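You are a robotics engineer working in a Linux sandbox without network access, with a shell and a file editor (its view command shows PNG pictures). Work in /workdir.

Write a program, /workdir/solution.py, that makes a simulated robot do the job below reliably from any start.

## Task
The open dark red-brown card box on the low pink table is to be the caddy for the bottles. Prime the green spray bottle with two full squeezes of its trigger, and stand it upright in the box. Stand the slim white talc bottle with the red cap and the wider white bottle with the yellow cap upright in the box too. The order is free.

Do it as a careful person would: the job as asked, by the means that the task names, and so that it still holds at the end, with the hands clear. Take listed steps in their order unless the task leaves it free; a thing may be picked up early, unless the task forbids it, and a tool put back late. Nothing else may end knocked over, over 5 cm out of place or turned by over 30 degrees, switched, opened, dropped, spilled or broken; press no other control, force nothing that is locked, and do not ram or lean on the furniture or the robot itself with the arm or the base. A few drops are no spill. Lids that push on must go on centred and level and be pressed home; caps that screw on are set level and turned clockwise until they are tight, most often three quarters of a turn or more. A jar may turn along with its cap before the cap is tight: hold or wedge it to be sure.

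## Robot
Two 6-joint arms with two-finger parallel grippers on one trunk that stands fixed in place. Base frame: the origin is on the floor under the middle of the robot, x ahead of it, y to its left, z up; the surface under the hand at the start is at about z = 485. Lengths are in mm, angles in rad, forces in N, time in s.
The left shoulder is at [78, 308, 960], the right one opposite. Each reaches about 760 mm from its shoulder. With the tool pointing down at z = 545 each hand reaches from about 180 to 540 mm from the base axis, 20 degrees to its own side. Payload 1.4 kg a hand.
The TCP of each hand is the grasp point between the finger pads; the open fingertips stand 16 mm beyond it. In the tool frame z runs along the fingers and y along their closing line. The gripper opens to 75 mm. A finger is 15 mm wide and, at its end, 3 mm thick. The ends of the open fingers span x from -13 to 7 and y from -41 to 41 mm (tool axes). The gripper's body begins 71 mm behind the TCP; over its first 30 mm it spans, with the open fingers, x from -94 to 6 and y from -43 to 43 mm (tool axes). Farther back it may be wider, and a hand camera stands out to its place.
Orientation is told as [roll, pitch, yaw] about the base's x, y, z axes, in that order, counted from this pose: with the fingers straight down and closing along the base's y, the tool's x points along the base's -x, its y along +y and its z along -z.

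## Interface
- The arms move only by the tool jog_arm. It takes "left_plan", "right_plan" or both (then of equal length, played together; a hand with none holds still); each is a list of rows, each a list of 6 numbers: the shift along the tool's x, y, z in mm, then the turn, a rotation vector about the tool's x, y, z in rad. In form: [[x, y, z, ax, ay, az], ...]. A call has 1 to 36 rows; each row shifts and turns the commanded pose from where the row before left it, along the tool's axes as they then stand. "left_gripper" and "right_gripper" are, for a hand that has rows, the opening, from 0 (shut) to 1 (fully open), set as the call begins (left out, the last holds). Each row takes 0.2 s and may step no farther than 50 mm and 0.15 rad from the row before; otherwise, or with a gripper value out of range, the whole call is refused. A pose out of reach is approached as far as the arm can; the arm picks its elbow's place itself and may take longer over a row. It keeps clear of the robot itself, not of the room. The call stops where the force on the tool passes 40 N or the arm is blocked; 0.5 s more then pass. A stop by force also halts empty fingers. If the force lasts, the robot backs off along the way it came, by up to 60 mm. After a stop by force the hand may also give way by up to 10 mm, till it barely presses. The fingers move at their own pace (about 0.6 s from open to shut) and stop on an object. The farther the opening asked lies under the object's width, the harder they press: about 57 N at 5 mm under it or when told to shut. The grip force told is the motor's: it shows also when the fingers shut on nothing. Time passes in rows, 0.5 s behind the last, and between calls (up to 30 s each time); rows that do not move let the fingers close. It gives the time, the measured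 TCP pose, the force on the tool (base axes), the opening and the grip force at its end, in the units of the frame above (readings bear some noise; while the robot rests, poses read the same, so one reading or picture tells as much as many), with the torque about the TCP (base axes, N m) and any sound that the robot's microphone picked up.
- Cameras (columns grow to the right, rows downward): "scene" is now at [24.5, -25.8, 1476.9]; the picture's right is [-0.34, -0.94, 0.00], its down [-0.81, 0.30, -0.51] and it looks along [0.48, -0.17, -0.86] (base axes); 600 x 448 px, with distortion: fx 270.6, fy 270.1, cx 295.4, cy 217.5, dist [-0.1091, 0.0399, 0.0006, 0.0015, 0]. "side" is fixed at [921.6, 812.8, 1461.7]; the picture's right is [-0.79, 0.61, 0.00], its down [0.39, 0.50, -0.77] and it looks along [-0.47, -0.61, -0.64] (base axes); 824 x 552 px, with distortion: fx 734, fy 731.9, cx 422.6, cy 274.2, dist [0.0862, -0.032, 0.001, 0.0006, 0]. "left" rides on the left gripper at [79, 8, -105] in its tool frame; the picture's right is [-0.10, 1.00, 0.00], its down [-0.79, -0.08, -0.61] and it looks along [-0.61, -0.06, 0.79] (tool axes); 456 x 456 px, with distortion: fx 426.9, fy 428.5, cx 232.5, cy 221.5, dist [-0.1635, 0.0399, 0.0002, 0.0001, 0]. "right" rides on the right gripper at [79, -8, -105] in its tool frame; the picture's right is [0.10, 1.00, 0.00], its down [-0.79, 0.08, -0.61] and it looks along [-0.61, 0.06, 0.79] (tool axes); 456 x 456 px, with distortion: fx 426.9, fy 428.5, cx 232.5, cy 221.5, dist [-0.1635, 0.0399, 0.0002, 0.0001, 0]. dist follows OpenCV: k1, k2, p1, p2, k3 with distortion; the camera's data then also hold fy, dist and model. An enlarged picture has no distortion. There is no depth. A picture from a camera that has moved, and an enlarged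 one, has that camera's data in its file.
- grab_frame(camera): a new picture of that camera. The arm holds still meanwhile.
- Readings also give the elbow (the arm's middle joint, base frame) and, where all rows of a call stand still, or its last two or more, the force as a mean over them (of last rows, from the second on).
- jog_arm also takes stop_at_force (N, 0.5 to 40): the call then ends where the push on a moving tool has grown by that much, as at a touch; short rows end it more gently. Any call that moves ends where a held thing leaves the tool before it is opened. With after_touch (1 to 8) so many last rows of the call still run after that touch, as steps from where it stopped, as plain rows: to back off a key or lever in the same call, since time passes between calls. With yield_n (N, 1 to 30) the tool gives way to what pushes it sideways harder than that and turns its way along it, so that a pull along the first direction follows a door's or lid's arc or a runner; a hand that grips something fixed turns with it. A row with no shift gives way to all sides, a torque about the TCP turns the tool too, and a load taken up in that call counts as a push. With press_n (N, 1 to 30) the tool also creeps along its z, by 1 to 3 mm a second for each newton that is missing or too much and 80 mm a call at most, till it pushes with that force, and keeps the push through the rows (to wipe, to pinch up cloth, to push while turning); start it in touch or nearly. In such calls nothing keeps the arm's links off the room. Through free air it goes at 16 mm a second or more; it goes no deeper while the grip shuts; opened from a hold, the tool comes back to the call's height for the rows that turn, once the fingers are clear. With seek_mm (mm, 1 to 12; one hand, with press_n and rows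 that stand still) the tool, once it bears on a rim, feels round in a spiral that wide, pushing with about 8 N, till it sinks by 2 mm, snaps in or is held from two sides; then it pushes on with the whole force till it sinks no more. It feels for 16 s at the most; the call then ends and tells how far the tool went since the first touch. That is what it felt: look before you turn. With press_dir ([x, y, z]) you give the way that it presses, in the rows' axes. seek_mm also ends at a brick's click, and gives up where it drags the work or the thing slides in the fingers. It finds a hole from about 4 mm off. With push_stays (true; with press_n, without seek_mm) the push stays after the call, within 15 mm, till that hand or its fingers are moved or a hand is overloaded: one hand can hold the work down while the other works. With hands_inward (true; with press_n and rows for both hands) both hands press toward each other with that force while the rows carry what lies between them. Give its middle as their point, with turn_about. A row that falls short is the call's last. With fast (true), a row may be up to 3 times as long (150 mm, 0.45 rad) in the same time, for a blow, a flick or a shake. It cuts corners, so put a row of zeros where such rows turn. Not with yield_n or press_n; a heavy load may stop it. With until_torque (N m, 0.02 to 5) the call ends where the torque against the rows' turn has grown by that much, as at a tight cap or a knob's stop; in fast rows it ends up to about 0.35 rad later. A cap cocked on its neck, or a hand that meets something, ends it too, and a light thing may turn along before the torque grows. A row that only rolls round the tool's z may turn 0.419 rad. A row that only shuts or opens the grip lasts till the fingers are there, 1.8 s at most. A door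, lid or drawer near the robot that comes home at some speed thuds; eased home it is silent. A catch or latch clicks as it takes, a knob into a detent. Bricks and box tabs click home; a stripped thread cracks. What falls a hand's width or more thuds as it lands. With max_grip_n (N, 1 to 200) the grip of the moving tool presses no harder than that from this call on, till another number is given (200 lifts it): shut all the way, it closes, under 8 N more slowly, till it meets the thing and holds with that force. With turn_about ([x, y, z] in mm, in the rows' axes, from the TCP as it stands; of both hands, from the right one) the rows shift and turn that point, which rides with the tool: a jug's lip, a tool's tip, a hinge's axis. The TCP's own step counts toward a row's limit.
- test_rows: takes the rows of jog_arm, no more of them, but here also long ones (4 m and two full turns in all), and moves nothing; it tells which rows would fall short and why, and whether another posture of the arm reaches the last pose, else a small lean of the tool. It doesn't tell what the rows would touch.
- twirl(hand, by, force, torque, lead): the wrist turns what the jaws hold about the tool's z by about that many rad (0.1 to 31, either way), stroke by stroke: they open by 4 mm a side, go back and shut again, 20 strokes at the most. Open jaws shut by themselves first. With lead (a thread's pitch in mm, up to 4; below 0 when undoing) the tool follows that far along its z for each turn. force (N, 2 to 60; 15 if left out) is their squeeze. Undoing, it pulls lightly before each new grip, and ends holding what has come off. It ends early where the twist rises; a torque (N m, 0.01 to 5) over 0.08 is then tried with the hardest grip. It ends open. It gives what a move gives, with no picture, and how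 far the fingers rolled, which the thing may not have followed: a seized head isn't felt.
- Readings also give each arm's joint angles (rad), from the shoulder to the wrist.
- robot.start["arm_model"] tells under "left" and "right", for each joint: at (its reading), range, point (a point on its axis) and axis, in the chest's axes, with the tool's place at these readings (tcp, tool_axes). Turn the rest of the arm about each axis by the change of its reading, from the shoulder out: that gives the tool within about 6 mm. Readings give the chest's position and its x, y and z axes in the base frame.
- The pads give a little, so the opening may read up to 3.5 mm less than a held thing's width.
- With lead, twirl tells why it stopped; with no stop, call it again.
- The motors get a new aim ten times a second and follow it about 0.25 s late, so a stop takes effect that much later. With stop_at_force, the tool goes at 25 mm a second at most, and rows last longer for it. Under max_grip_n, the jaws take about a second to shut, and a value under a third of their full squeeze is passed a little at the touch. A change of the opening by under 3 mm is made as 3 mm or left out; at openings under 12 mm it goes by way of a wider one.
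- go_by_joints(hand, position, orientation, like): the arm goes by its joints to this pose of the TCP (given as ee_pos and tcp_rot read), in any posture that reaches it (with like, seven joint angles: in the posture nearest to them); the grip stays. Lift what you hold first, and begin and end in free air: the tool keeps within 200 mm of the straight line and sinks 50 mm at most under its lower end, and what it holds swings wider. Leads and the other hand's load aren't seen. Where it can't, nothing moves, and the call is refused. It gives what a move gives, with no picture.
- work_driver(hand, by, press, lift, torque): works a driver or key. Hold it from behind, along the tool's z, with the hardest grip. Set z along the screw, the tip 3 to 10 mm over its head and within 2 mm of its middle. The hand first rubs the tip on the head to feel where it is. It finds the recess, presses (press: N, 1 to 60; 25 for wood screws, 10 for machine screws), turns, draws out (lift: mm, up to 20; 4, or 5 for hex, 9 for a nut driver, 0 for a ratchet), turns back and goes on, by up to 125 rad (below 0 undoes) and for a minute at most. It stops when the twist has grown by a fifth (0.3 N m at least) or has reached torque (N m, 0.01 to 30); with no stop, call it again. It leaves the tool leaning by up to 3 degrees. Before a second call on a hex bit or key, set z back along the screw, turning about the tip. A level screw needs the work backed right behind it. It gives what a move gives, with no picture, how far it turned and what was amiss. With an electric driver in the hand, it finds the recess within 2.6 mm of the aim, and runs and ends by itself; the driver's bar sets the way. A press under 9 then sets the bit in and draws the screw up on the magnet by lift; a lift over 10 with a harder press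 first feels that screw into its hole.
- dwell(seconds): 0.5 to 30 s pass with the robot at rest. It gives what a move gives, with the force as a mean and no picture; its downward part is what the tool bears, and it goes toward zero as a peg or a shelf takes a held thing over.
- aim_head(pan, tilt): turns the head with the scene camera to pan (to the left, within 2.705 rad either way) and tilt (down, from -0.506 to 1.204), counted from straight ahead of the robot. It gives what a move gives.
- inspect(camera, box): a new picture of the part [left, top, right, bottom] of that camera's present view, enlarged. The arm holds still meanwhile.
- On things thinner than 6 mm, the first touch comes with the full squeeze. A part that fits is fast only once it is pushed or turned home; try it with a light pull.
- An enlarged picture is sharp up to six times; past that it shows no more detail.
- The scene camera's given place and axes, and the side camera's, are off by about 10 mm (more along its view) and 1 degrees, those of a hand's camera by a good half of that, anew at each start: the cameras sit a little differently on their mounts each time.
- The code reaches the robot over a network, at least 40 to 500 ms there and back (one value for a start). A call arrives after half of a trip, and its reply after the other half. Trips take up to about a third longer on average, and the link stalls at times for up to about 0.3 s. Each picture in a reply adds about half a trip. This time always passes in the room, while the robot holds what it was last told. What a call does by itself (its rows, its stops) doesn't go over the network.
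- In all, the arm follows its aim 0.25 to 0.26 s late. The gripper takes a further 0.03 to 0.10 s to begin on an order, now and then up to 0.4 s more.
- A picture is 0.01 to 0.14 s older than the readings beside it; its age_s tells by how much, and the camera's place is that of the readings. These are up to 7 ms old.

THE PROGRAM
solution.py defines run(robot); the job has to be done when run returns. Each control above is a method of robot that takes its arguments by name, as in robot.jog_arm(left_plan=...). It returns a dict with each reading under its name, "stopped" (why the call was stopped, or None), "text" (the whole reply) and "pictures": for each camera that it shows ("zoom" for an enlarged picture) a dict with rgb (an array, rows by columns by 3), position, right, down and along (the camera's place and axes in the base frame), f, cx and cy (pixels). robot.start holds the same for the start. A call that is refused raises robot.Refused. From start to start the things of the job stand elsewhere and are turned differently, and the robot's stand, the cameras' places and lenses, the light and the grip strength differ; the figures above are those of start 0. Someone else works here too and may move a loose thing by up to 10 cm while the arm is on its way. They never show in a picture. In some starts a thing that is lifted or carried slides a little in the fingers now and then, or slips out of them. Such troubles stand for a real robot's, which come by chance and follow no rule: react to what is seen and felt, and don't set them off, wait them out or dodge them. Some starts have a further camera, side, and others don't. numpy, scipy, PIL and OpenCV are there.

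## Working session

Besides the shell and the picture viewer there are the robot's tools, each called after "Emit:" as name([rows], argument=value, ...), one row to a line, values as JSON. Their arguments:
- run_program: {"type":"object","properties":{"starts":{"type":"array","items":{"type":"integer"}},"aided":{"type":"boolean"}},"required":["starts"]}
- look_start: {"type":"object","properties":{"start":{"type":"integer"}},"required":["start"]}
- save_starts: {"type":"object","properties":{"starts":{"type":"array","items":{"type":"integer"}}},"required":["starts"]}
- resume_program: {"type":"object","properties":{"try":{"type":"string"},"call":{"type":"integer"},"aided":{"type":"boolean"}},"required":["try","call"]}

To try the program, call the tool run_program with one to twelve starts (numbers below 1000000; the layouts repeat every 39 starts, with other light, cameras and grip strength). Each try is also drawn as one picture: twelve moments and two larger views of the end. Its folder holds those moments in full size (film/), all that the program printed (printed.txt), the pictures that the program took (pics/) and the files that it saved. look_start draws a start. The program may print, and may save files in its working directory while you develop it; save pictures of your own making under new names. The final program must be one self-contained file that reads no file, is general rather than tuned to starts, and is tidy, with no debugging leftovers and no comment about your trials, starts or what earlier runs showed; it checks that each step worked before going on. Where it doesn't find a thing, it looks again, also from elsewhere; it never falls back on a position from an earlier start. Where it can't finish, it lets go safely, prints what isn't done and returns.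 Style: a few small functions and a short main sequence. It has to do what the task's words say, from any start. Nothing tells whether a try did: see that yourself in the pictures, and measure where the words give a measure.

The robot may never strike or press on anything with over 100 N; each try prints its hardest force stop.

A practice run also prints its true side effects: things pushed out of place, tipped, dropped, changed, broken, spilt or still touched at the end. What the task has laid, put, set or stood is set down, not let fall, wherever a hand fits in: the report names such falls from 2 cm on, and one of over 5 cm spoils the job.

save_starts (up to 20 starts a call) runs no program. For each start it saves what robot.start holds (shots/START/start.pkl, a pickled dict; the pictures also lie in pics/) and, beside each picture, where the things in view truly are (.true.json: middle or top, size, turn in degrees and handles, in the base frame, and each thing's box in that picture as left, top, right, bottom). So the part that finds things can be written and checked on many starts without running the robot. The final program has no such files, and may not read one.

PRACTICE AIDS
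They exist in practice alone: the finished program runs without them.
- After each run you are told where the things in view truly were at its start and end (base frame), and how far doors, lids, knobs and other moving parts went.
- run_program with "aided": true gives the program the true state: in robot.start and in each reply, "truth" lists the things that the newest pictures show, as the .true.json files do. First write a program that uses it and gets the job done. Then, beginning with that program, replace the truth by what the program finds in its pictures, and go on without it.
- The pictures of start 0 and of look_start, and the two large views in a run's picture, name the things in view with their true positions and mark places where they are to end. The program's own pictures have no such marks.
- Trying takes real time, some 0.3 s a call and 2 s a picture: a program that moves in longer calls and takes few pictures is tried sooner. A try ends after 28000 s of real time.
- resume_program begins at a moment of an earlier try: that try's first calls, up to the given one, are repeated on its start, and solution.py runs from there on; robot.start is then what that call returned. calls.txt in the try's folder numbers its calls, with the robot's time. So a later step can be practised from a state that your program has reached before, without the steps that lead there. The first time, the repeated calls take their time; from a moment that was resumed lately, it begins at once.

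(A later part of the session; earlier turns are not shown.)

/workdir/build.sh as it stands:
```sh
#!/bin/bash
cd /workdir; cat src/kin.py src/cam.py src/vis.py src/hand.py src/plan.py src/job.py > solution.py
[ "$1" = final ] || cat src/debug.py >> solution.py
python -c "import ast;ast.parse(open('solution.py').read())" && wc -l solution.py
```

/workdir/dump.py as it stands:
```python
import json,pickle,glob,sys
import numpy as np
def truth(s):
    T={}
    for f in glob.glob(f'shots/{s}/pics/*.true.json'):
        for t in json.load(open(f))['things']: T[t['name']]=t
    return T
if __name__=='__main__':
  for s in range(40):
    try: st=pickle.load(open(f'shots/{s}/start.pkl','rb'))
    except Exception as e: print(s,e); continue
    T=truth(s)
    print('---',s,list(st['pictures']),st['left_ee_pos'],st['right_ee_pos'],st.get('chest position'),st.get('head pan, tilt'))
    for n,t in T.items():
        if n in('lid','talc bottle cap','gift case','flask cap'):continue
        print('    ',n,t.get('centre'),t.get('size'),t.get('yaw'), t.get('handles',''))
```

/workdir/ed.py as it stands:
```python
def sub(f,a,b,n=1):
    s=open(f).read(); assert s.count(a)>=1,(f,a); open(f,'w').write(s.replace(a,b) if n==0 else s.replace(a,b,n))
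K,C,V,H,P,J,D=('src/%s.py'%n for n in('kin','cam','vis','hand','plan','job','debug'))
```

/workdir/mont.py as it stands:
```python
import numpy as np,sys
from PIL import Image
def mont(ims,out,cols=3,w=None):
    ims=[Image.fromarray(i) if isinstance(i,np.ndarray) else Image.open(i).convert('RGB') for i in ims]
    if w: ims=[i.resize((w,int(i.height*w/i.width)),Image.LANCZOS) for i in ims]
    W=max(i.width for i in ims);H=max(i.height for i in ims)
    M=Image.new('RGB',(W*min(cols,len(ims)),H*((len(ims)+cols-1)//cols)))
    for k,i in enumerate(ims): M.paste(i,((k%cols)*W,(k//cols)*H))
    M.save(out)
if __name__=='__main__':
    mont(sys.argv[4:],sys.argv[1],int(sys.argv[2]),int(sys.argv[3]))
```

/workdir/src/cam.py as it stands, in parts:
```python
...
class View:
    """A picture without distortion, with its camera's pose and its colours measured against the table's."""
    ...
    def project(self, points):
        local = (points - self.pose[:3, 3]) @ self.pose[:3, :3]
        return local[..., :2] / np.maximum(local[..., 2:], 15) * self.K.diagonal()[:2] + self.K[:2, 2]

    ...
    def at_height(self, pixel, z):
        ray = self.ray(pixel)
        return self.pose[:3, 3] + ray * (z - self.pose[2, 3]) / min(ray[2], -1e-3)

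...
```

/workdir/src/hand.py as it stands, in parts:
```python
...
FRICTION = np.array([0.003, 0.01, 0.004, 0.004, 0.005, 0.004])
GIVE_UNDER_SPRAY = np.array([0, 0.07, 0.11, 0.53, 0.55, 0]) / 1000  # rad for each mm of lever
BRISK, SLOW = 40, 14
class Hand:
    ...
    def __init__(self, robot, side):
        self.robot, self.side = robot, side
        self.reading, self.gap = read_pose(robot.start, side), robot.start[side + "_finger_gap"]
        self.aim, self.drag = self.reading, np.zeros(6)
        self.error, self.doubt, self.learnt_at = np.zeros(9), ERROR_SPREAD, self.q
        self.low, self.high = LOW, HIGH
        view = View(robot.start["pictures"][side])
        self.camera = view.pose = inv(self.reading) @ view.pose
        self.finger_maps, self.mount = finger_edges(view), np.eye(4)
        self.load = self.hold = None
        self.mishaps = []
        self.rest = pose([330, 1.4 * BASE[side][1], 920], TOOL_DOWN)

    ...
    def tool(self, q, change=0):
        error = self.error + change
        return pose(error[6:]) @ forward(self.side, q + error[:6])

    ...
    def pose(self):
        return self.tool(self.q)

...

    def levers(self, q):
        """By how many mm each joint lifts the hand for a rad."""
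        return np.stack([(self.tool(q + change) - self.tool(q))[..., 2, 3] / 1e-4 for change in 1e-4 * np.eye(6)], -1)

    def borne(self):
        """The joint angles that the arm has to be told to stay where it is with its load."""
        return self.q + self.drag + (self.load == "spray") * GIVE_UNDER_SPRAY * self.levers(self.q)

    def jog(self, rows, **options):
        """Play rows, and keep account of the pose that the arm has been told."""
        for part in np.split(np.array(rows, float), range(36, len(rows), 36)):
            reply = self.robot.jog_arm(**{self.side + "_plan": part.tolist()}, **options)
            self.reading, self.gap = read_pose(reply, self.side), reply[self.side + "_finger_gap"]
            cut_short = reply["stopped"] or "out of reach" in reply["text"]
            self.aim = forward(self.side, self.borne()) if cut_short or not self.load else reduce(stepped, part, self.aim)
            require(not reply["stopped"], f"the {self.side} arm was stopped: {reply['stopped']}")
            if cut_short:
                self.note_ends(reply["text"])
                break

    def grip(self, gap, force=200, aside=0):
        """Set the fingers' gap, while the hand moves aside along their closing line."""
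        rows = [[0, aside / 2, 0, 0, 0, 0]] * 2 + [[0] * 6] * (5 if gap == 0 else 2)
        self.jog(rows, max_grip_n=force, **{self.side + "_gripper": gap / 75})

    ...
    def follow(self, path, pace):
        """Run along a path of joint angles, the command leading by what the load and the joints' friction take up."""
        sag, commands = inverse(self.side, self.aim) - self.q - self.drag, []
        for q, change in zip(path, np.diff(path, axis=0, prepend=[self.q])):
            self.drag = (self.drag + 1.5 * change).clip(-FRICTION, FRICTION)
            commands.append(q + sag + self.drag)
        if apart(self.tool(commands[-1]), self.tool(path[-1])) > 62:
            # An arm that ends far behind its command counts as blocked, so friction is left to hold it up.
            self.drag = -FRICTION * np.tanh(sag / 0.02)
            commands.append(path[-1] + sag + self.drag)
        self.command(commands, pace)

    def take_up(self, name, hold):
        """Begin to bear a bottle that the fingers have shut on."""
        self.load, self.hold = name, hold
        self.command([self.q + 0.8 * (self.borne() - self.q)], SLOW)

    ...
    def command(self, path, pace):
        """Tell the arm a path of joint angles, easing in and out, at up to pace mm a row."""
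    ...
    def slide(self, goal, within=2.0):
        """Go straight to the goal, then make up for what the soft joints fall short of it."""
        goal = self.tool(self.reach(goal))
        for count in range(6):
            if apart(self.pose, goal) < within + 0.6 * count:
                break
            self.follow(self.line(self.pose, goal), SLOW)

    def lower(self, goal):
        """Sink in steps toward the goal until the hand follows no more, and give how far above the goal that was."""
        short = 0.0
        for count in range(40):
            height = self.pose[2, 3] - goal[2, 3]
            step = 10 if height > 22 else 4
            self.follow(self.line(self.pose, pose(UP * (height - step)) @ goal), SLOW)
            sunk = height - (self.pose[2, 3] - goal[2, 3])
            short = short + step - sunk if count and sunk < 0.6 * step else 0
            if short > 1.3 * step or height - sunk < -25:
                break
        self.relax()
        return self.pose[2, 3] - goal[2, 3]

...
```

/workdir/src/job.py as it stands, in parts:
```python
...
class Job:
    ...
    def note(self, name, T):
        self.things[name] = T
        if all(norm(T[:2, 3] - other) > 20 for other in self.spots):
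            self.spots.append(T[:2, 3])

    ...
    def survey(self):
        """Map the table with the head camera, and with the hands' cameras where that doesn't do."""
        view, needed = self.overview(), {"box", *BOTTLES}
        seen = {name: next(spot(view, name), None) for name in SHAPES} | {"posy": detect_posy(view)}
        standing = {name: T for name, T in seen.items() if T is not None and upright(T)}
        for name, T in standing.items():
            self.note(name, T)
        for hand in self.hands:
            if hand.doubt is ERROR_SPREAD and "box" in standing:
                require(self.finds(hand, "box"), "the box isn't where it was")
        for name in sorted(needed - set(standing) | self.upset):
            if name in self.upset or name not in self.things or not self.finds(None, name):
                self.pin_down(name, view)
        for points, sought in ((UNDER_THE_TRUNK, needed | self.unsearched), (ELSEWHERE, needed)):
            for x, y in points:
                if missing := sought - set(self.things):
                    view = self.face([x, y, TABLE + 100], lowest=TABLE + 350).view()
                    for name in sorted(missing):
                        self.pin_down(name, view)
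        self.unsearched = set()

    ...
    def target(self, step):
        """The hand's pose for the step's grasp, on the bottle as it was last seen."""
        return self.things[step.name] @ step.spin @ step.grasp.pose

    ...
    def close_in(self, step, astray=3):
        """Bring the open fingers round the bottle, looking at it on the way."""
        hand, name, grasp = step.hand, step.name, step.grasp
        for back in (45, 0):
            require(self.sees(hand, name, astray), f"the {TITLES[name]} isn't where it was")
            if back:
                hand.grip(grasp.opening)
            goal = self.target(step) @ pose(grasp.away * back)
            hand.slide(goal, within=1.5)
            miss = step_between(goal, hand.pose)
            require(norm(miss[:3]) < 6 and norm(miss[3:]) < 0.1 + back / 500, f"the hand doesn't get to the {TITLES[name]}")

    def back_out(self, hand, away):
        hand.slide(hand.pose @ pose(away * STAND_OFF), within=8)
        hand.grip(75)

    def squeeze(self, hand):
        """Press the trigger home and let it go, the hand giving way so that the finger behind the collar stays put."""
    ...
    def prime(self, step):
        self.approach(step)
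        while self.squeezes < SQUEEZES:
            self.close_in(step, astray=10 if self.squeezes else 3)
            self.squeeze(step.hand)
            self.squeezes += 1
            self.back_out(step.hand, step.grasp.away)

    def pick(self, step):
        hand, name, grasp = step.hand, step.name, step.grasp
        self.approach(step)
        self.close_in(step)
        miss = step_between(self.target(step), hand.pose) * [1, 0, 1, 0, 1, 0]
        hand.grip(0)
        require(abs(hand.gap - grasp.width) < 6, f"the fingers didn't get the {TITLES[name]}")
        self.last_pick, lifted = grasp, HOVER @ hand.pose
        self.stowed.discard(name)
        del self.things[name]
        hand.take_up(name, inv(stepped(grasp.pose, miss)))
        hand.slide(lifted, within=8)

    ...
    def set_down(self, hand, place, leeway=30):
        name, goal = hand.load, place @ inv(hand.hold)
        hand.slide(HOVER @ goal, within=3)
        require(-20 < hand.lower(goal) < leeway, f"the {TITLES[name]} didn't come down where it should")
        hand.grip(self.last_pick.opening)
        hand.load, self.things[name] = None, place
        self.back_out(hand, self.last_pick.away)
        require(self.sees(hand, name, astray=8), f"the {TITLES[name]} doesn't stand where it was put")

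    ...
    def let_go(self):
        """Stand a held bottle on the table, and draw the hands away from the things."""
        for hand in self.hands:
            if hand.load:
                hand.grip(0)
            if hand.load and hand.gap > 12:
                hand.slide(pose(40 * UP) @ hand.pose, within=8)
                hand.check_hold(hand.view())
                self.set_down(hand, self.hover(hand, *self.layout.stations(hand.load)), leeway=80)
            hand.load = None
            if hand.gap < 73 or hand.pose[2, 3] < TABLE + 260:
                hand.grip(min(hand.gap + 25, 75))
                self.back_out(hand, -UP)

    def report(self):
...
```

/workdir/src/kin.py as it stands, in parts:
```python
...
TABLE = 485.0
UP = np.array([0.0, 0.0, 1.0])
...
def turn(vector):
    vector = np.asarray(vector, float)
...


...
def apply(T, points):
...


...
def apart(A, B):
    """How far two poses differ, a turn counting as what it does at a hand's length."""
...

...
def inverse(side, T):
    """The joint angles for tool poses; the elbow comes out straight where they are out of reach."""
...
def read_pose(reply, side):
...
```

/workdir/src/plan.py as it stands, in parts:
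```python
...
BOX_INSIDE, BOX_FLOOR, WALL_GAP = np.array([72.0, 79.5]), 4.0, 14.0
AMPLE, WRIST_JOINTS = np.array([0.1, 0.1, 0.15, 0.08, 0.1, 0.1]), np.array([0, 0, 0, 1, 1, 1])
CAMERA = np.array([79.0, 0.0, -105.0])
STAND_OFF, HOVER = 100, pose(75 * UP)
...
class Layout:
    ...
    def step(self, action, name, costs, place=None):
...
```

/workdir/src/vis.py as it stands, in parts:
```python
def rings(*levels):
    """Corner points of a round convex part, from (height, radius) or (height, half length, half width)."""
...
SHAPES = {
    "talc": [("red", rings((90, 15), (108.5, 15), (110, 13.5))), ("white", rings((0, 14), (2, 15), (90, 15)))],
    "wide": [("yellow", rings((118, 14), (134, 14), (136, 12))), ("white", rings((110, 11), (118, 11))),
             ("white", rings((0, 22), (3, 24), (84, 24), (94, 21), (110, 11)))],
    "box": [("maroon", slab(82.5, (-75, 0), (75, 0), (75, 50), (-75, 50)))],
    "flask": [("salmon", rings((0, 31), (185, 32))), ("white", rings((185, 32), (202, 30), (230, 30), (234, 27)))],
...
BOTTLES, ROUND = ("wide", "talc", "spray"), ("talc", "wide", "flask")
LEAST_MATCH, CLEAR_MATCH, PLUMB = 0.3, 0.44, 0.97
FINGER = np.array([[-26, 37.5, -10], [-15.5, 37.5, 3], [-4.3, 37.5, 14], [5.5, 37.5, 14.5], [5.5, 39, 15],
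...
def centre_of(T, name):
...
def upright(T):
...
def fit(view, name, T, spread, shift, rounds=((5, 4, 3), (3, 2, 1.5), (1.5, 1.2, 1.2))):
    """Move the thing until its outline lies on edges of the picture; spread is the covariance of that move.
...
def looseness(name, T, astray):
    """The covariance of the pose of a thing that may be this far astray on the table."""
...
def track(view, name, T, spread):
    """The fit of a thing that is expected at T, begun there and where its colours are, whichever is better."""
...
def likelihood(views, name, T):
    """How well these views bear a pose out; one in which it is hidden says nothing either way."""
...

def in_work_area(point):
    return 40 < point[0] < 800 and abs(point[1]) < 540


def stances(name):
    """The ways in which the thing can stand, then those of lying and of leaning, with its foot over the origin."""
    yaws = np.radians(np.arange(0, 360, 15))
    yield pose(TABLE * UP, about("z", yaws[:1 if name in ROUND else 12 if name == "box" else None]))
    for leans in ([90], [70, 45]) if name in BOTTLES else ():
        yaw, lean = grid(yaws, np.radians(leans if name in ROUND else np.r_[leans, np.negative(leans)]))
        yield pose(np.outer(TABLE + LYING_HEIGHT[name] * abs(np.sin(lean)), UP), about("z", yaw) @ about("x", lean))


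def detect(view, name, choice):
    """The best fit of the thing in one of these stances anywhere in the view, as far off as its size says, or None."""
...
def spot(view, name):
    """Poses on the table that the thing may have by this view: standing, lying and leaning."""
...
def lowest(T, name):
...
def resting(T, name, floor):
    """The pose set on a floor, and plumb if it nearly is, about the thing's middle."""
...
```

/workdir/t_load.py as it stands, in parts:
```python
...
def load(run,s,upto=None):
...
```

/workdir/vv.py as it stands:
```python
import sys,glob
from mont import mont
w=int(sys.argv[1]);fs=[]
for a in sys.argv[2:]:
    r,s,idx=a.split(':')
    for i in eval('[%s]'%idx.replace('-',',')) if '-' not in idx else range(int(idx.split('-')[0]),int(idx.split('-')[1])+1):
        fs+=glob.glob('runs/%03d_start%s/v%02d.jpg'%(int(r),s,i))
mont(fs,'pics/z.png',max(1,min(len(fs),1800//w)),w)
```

```bash
cd /workdir; cp -r src old/src_023; cat > e.py <<'EOF'
from ed import *
# 1 way out
sub(H,"        self.load = self.hold = None\n","        self.load = self.hold = self.way_out = None\n")
sub(H,'''        self.load, self.hold = name, hold
''','''        self.load, self.hold, self.way_out = name, hold, None
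''')
sub(H,'''    def lower(self, goal):''','''    def back_out(self):
        """Draw the fingers away from a bottle that they are round, and open them fully."""
        goal, self.way_out = self.way_out, None
        if goal is not None:
            self.slide(goal, within=8)
        if self.gap < 73:
            self.grip(75)

    def lower(self, goal):''')
sub(J,'''    def back_out(self, hand, away):
        hand.slide(hand.pose @ pose(away * STAND_OFF), within=8)
        hand.grip(75)

''','')
sub(J,'''            goal = self.target(step) @ pose(grasp.away * back)
''','''            goal, hand.way_out = (self.target(step) @ pose(grasp.away * far) for far in (back, STAND_OFF))
''')
sub(J,"            self.back_out(step.hand, step.grasp.away)\n","            step.hand.back_out()\n")
sub(J,'''        hand.grip(self.last_pick.opening)
        hand.load, self.things[name] = None, place
        self.back_out(hand, self.last_pick.away)
''','''        hand.load, hand.way_out, self.things[name] = None, hand.pose @ pose(self.last_pick.away * STAND_OFF), place
        hand.grip(self.last_pick.opening)
        hand.back_out()
''')
sub(J,'''                hand.grip(0)
            if hand.load and hand.gap > 12:
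                hand.slide(pose(40 * UP) @ hand.pose, within=8)
''','''                hand.grip(0)
                hand.slide(pose(40 * UP) @ hand.pose, within=8)
            if hand.load and hand.gap > 12:
''')
sub(J,'''            if hand.gap < 73 or hand.pose[2, 3] < TABLE + 260:
                hand.grip(min(hand.gap + 25, 75))
                self.back_out(hand, -UP)
''','''            if hand.gap < 73:
                hand.grip(min(hand.gap + 25, 75))
            hand.back_out()
''')
# 2 load
sub(H,"np.array([0, 0.07, 0.11, 0.53, 0.55, 0]) / 1000","np.array([0, 0.07, 0.1, 0.53, 0.55, 0.4]) / 1000")
sub(H,'''    def levers(self, q):
        """By how many mm each joint lifts the hand for a rad."""
        return np.stack([(self.tool(q + change) - self.tool(q))[..., 2, 3] / 1e-4 for change in 1e-4 * np.eye(6)], -1)

    def borne(self):
        """The joint angles that the arm has to be told to stay where it is with its load."""
        return self.q + self.drag + (self.load == "spray") * GIVE_UNDER_SPRAY * self.levers(self.q)
''','''    def levers(self, q, point=(0, 0, 0, 1)):
        """By how many mm each joint lifts a point of the hand for a rad."""
        return np.stack([(self.tool(q + change) - self.tool(q))[..., 2, :] @ point / 1e-4 for change in 1e-4 * np.eye(6)], -1)

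    def give(self, q):
        """How far the joints give under the load; only the spray bottle is heavy enough to count."""
        return GIVE_UNDER_SPRAY * self.levers(q, self.hold @ [0, 0, 70, 1]) if self.load == "spray" else 0 * q

    def borne(self):
        """The joint angles that the arm has to be told to stay where it is with its load."""
        return self.q + self.drag + self.give(self.q)
''')
sub(H,'''            self.reading, self.gap = read_pose(reply, self.side), reply[self.side + "_finger_gap"]
            cut_short = reply["stopped"] or "out of reach" in reply["text"]
''','''            cut_short = reply["stopped"] or "out of reach" in reply["text"]
            at_rest = self.robot.dwell(seconds=1.5) if cut_short else reply
            self.reading, self.gap = read_pose(at_rest, self.side), at_rest[self.side + "_finger_gap"]
''')
sub(H,'''        sag, commands = inverse(self.side, self.aim) - self.q - self.drag, []
        for q, change in zip(path, np.diff(path, axis=0, prepend=[self.q])):
            self.drag = (self.drag + 1.5 * change).clip(-FRICTION, FRICTION)
            commands.append(q + sag + self.drag)
        if apart(self.tool(commands[-1]), self.tool(path[-1])) > 62:
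            # An arm that ends far behind its command counts as blocked, so friction is left to hold it up.
            self.drag = -FRICTION * np.tanh(sag / 0.02)
            commands.append(path[-1] + sag + self.drag)
        self.command(commands, pace)
''','''        leads, commands = inverse(self.side, self.aim) - self.borne() + self.give(path), []
        for q, lead, change in zip(path, leads, np.diff(path, axis=0, prepend=[self.q])):
            self.drag = (self.drag + 1.5 * change).clip(-FRICTION, FRICTION)
            commands.append(q + lead + self.drag)
        if apart(self.tool(commands[-1]), self.tool(path[-1])) > 62:
            # An arm that ends far behind its command counts as blocked, so friction is left to hold it up.
            self.drag, pace = -FRICTION * np.tanh(leads[-1] / 0.02), pace / 2
            commands.append(path[-1] + leads[-1] + self.drag)
        self.command(commands, pace)
''')
# 3
sub(P,"np.array([0.1, 0.1, 0.15, 0.08, 0.1, 0.1])","np.array([0.1, 0.1, 0.3, 0.08, 0.1, 0.1])")
# 4
sub(V,"0.3, 0.44, 0.97","0.3, 0.44, 0.98")
sub(V,"for leans in ([90], [70, 45]) if","for leans in ([90], [70, 45], [20]) if")
sub(V,'''def in_work_area(point):''','''def may_lean(view, name, T):
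    """Whether a bottle that seems to stand at T matches the view clearly better with its foot off to a side."""
    top, spread = centre_of(T, name) + 40 * UP, looseness(name, T, 5) + np.diag([0, 0, 0, 0.1, 0.1, 0]) ** 2
    tipped = pose(top, turn(rings((0, 0.3))[::3])) @ pose(-top) @ T
    fits = [fit(view, name, seed, spread, np.zeros(3)) for seed in tipped]
    return any(not upright(found.pose) and found.match > track(view, name, T, looseness(name, T, 5)).match + 0.12 for found in fits)


def in_work_area(point):''')
EOF
python e.py; ./build.sh; grep -n "rings" src/vis.py | head -3; python - <<'EOF'
exec(''.join(open(f'/workdir/src/{n}.py').read() for n in('kin','cam','vis')))
for n in BOTTLES: print(n,centre_of(np.eye(4),n),SHAPES[n][0][1].mean(0))
EOF
cat t_plan.py
```

```text
1342 solution.py
3:def rings(*levels):
15:    "talc": [("red", rings((90, 15), (108.5, 15), (110, 13.5))), ("white", rings((0, 14), (2, 15), (90, 15)))],
16:    "wide": [("yellow", rings((118, 14), (134, 14), (136, 12))), ("white", rings((110, 11), (118, 11))),
wide [-1.88737914e-15 -3.53420996e-16  9.07000000e+01] [-1.28292438e-15 -4.56425021e-16  1.29333333e+02]
talc [-1.45562574e-15 -2.89891568e-16  6.67500000e+01] [-1.52964061e-15 -3.08395285e-16  1.02833333e+02]
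spray [-3.08227848e+00 -1.46155942e-16  1.33487342e+02] [-4.55931589e-15 -4.44089210e-17  6.30000000e+01]
import sys,time
exec(''.join(open(f'src/{n}.py').read() for n in('kin','cam','vis','hand','plan','job')))
import pickle
from dump import truth
np.set_printoptions(suppress=True,linewidth=200,precision=1)
NAMES={'talc':'talc bottle','wide':'micellar water bottle','box':'keepsake box','spray':'water spray bottle','flask':'vacuum flask','posy':'white silk posy'}
def tpose(T,n):
    if NAMES[n] not in T: return tpose(T,'posy')@pose([-99,167,0])
    t=T[NAMES[n]];P=pose([*t['centre'][:2],TABLE],turn(UP*np.radians(t['yaw'])))
    return P@pose([8.3,0,0]) if n=='spray' else P
class R: start=pickle.load(open('shots/0/start.pkl','rb'))
hands=[Hand(R,s) for s in BASE]
def desc(h,T):
    return '%s t%.0f h%.0f z%.0f'%(h.side[0],np.degrees(np.arctan2(-T[2,0],-T[2,2])),np.degrees((np.arctan2(-T[0,1],T[1,1])-np.arctan2(*(T[:3,3]-BASE[h.side])[1::-1])+np.pi)%(2*np.pi)-np.pi),T[2,3]-TABLE)
def simulate(things,o,rng=None,stowed=(),squeezes=0,spots=None):
    j=Job(R);j.things=things;j.spots=spots or [t[:2,3].copy() for t in things.values()];j.stowed=set(stowed);j.squeezes=squeezes;t0=time.time()
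    jit=lambda:np.eye(4) if rng is None else pose([*rng.normal(0,3,2),0],about('z',rng.normal(0,.04)))
    if rng is not None:
        for h in j.hands: h.error=rng.normal(0,1,9)*[.008,.008,.008,.035,.03,.035,12,12,3]
    for it in range(10):
        if not j.left_over(): break
        st=j.next_step()
        if st is None: o+=' FAIL';break
        g=st.grasp;c=j.layout.grasp_cost(st.hand,st.name,g,j.target(st)[None])[0]
        sk=np.degrees(np.arctan2(st.spin[1,0],st.spin[0,0]))
        o+=' |%s %s %s%s%s%s c%.0f'%(st.action,st.name[0],desc(st.hand,j.target(st))[:-4],' NECK' if st.name=='spray' and g.width==28 else '',' a%.0f'%sk if st.name=='spray' and abs(sk)>1 else '',' V' if j.verge>130 else '',c)
        if st.action=='prime': j.squeezes=2
        else:
            T=st.place if st.action=='shift' else things['box']@st.place
            o+='/%.0f'%j.layout.grasp_cost(st.hand,st.name,g,spun(T,SPINS[st.name])@g.pose).min()
            things[st.name]=T@jit();j.note(st.name,things[st.name])
            if st.action=='stow': j.stowed.add(st.name)
    print(o,'%.0fs'%(time.time()-t0),flush=True)
if __name__=='__main__':
  for s in eval(sys.argv[1]):
    T=truth(s%39);simulate({n:tpose(T,n) for n in NAMES},'%2d'%s,np.random.default_rng(s))
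```

```bash
cd /workdir; cat > e.py <<'EOF'
from ed import *
sub(V,'''    top, spread = centre_of(T, name) + 40 * UP, looseness(name, T, 5) + np.diag([0, 0, 0, 0.1, 0.1, 0]) ** 2
    tipped = pose(top, turn(rings((0, 0.3))[::3])) @ pose(-top) @ T
    fits = [fit(view, name, seed, spread, np.zeros(3)) for seed in tipped]
    return any(not upright(found.pose) and found.match > track(view, name, T, looseness(name, T, 5)).match + 0.12 for found in fits)
''','''    top, standing = apply(T, SHAPES[name][0][1]).mean(0), track(view, name, T, looseness(name, T, 10))
    tipped = pose(top, turn(rings((0, 0.3))[::3])) @ pose(-top) @ standing.pose
    fits = [fit(view, name, seed, looseness(name, seed, 5), np.zeros(3)) for seed in tipped]
    return any(not upright(found.pose) and found.match > standing.match + 0.12 for found in fits)
''')
sub(J,'''            self.note(name, T)
        for hand in self.hands:
''','''            self.note(name, T)
            if name in self.stowed and may_lean(view, name, T):
                self.upset.add(name)
        for hand in self.hands:
''')
EOF
python e.py; ./build.sh; cat > t_lean2.py <<'EOF'
import sys,glob,pickle,re,time
exec(''.join(open(f'src/{n}.py').read() for n in('kin','cam','vis')))
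np.set_printoptions(suppress=True,precision=2,linewidth=200)
for f in sorted(glob.glob(sys.argv[1])):
    pic,P,tr,hid=pickle.load(open(f,'rb'))
    if pic['rgb'].shape[1]!=600: continue
    v=View(pic);v.pose=P;v.hidden=hid;o=f[5:]
    B=next(spot(v,'box'),None)
    if B is None: continue
    for n in BOTTLES:
        T=next(spot(v,n),None)
        if T is None: o+=' %s none'%n;continue
        if np.all(np.abs((inv(B)@T)[:2,3])<80): o+=' %s %s'%(n,'LEAN' if may_lean(v,n,T) else 'ok' if upright(T) else 'NOTUP')
    print(o,flush=True)
EOF
export OMP_NUM_THREADS=1; (timeout 500 python t_lean2.py 'runs/023*/n*.pkl' > p0.txt &  timeout 500 python t_lean2.py 'runs/020*/n*.pkl' > p1.txt; wait); cat p0.txt p1.txt | grep -cE "ok"; grep -E "LEAN|NOTUP|none" p0.txt p1.txt
```

```text
1344 solution.py
78
p0.txt:023_start109/n07.pkl talc none
p0.txt:023_start109/n48.pkl wide ok talc LEAN
p0.txt:023_start109/n60.pkl wide ok talc LEAN spray ok
p1.txt:020_start100/n34.pkl wide LEAN talc ok
p1.txt:020_start100/n56.pkl wide LEAN talc ok spray ok
p1.txt:020_start106/n45.pkl wide ok talc ok spray none
p1.txt:020_start106/n46.pkl wide ok talc ok spray none
```

```bash
cd /workdir; python vv.py 600 020:100:34,56 ; grep -E "map|sight.*wide" runs/020_start100/log.txt | cut -c1-200 | tail -12; ls runs/020_start100 | head -30
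```

```text
  17    38 map 3 |talc [422.  20.]  |wide [494.  85.]  |box [644. -59.]  |flask [ 282. -137.]  |spray [606. 149.]  |posy [ 462. -183.] 
  67   142 map 13 |wide [494.  85.]  |box [644. -59.]  |flask [ 281. -137.]  |spray [606. 149.]  |posy [ 463. -183.]  |talc [603. -22.] 
  70   158  sight 14 r wide  q 0.80 m 1.5 s 1.3 [-8.  -8.9 -0.2] [-0.5  0.6  0.8] E [ 0.3 -0.2 -0.7  2.3 -1.3 -1.5] [-10.1  13.6  -7.8] 
  74   164  sight 15 r wide  q 0.76 m 0.8 s 2.5 [-7.2  2.  -0.5] [0.4 0.4 0.2] E [ 0.1 -0.3 -0.8  2.3 -1.5 -1.9] [-6.2 13.6 -8.3] 
  77   168  sight 16 r wide  q 0.79 m 0.3 s 1.5 [ 2.2 -1.3 -0.8] [ 0.2 -0.   0.5] E [ 0.1 -0.3 -0.8  2.4 -1.6 -1.8] [-7.8 15.3 -7.6] 
 115   222  sight 24 r wide  q 0.76 m 0.2 s 2.4 [ 1.8  3.4 -1.1] [ 0.2 -0.  -0.5] E [-0.2 -0.3 -0.6  3.1 -1.7 -1.8] [-12.1  15.5  -6.6] 
 123   238 map 25 |box [643. -59.]  |flask [ 282. -137.]  |spray [606. 149.]  |posy [ 463. -183.]  |talc [601. -22.]  |wide [675. -20.] 
 164   300 map 34 |box [644. -59.]  |flask [ 281. -137.]  |posy [ 462. -183.]  |talc [599. -23.]  |wide [674. -20.]  |spray [511.   9.] 
 213   378 map 44 |box [644. -59.]  |flask [ 282. -137.]  |posy [ 462. -183.]  |talc [603. -23.]  |wide [674. -20.]  |spray [509.  21.] 
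 271   472 map 56 |box [643. -60.]  |flask [ 282. -137.]  |posy [ 465. -179.]  |talc [602. -22.]  |wide [674. -20.]  |spray [ 633. -100.] 
calls.txt
film
film.png
lead.txt
log.txt
n03.pkl
n13.pkl
n25.pkl
n34.pkl
n44.pkl
n56.pkl
pics
printed.txt
s01.pkl
s02.pkl
s04.pkl
s05.pkl
s06.pkl
s09.pkl
s10.pkl
s12.pkl
s14.pkl
s15.pkl
s16.pkl
s19.pkl
s20.pkl
s21.pkl
s22.pkl
s24.pkl
s26.pkl
```

View /workdir/pics/z.png

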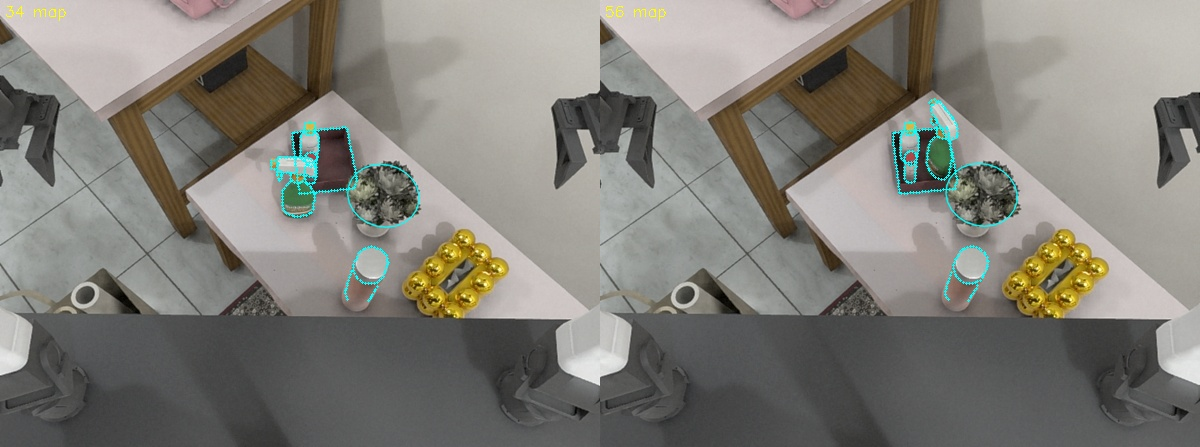

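```bash
cd /workdir; cat > t_lean3.py <<'EOF'
import sys,glob,pickle,re,time
exec(''.join(open(f'src/{n}.py').read() for n in('kin','cam','vis')))
np.set_printoptions(suppress=True,precision=2,linewidth=200)
fs=sorted(glob.glob(sys.argv[1]))
for f in fs[::int(sys.argv[2])]:
    pic,P,n,T0,S,gap,load,hid=pickle.load(open(f,'rb'))
    if n not in ('talc','wide') or load: continue
    v=View(pic);v.pose=P;v.hidden=hid
    F=track(v,n,T0,S);T=resting(F.pose,n,TABLE)
    ch=list(stances(n))[3];d=detect(v,n,ch)
    a=likelihood([v],n,T)
    if d:
        c=centre_of(d.pose,n);lv=v.at_height(v.project(c),c[2]-lowest(d.pose,n)+TABLE);L=resting(pose(lv-c)@d.pose,n,TABLE)
        b=likelihood([v],n,L);print(f[5:],n,'%.2f %.2f lean %.0f diff %.2f'%(a,b,np.degrees(np.arccos(L[2,2])),a-b),flush=True)
EOF
export OMP_NUM_THREADS=1; (timeout 400 python t_lean3.py 'runs/023*/s*.pkl' 2 > p0.txt &  timeout 400 python t_lean3.py 'runs/020*/s*.pkl' 2 > p1.txt; wait); cat p0.txt p1.txt | grep -v "lean 0 " | sort -k8 -n | awk 'NR<12{print} END{print NR}'
```

```text
020_start100/s04.pkl talc 0.28 0.45 lean 19 diff -0.16
023_start109/s62.pkl talc 0.18 0.30 lean 18 diff -0.12
023_start109/s78.pkl talc 0.36 0.21 lean 12 diff 0.15
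020_start105/s34.pkl talc 0.40 0.23 lean 16 diff 0.17
020_start100/s06.pkl talc 0.31 0.12 lean 18 diff 0.19
023_start109/s09.pkl talc 0.49 0.31 lean 17 diff 0.19
023_start124/s06.pkl wide 0.48 0.29 lean 13 diff 0.19
020_start104/s17.pkl talc 0.27 0.05 lean 18 diff 0.21
020_start105/s41.pkl talc 0.31 0.09 lean 24 diff 0.22
023_start146/s08.pkl talc 0.28 0.06 lean 16 diff 0.22
023_start146/s06.pkl talc 0.48 0.25 lean 16 diff 0.23
18
```

```bash
cd /workdir; cat > e.py <<'EOF'
from ed import *
sub(V,"for leans in ([90], [70, 45], [20]) if","for leans in ([90], [70, 45]) if")
sub(V,'''def may_lean(view, name, T):
    """Whether a bottle that seems to stand at T matches the view clearly better with its foot off to a side."""
''','''def leaning(view, name, T):
    """For a bottle that seems to stand at T, a leaning pose that matches the view clearly better, or None."""
''')
sub(V,'''    fits = [fit(view, name, seed, looseness(name, seed, 5), np.zeros(3)) for seed in tipped]
    return any(not upright(found.pose) and found.match > standing.match + 0.12 for found in fits)
''','''    best = max((fit(view, name, seed, looseness(name, seed, 5), np.zeros(3)) for seed in tipped), key=lambda found: found.match)
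    return best.pose if not upright(best.pose) and best.match > standing.match + 0.12 else None
''')
sub(J,'''            if name in self.stowed and may_lean(view, name, T):
                self.upset.add(name)
''','''            if name in self.stowed and (tipped := leaning(view, name, T)) is not None:
                self.things[name] = tipped
                self.upset.add(name)
''')
EOF
python e.py; ./build.sh; export OMP_NUM_THREADS=1; (timeout 560 python t_plan.py "[7,10,17,28]" > p0.txt &  timeout 560 python t_plan.py "[29,31,32,23]" > p1.txt; wait); cat p0.txt p1.txt
```

```text
1345 solution.py
 7 |stow w r t30 h-20 c0/2 |stow t r t40 h-25 c0/3 |prime s l t78 h50  c1 |stow s l t50 h-5  a37 c4/2 18s
10 |stow w l t50 h69 c1/1 |stow t l t40 h-1 c1/1 |prime s l t78 h30  c0 |stow s l t67 h28  NECK c0/2 108s
17 |stow w r t50 h5  c1/1 |stow t r t40 h-19 c0/1 |prime s r t78 h-13  c1 |stow s r t70 h35  a-44 c3/1 86s
28 |stow w l t40 h-25 c0/2 |stow t l t60 h-36 c1/2 |prime s l t78 h61  c1 |stow s l t50 h-1  a28 c2/2 17s
29 |stow w l t40 h60 c1/2 |stow t l t50 h-57 c0/2 |shift s l t67 h31  NECK c1/1 |prime s l t-63 h109  c2 |stow s l t-15 h35  a15 c2/1 110s
31 |stow w r t40 h82 c1/3 |shift t l t50 h-55 c1/0 |stow t r t50 h-11 c0/2 |shift s l t67 h15  NECK c1/1 |prime s r t78 h-33  c1 |stow s r t40 h57  c1/1 153s
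32 |stow w r t50 h8 c1/2 |stow t r t30 h100 c3/2 |prime s l t78 h23  c0 |shift s l t67 h22  NECK c1/1 |stow s r t40 h59  c1/1 90s
23 |stow w r t-0 h10 c0/1 |stow t r t15 h95 c1/1 |prime s l t-63 h-110  c4 |stow s r t50 h60  a-28 c1/1 8s
```

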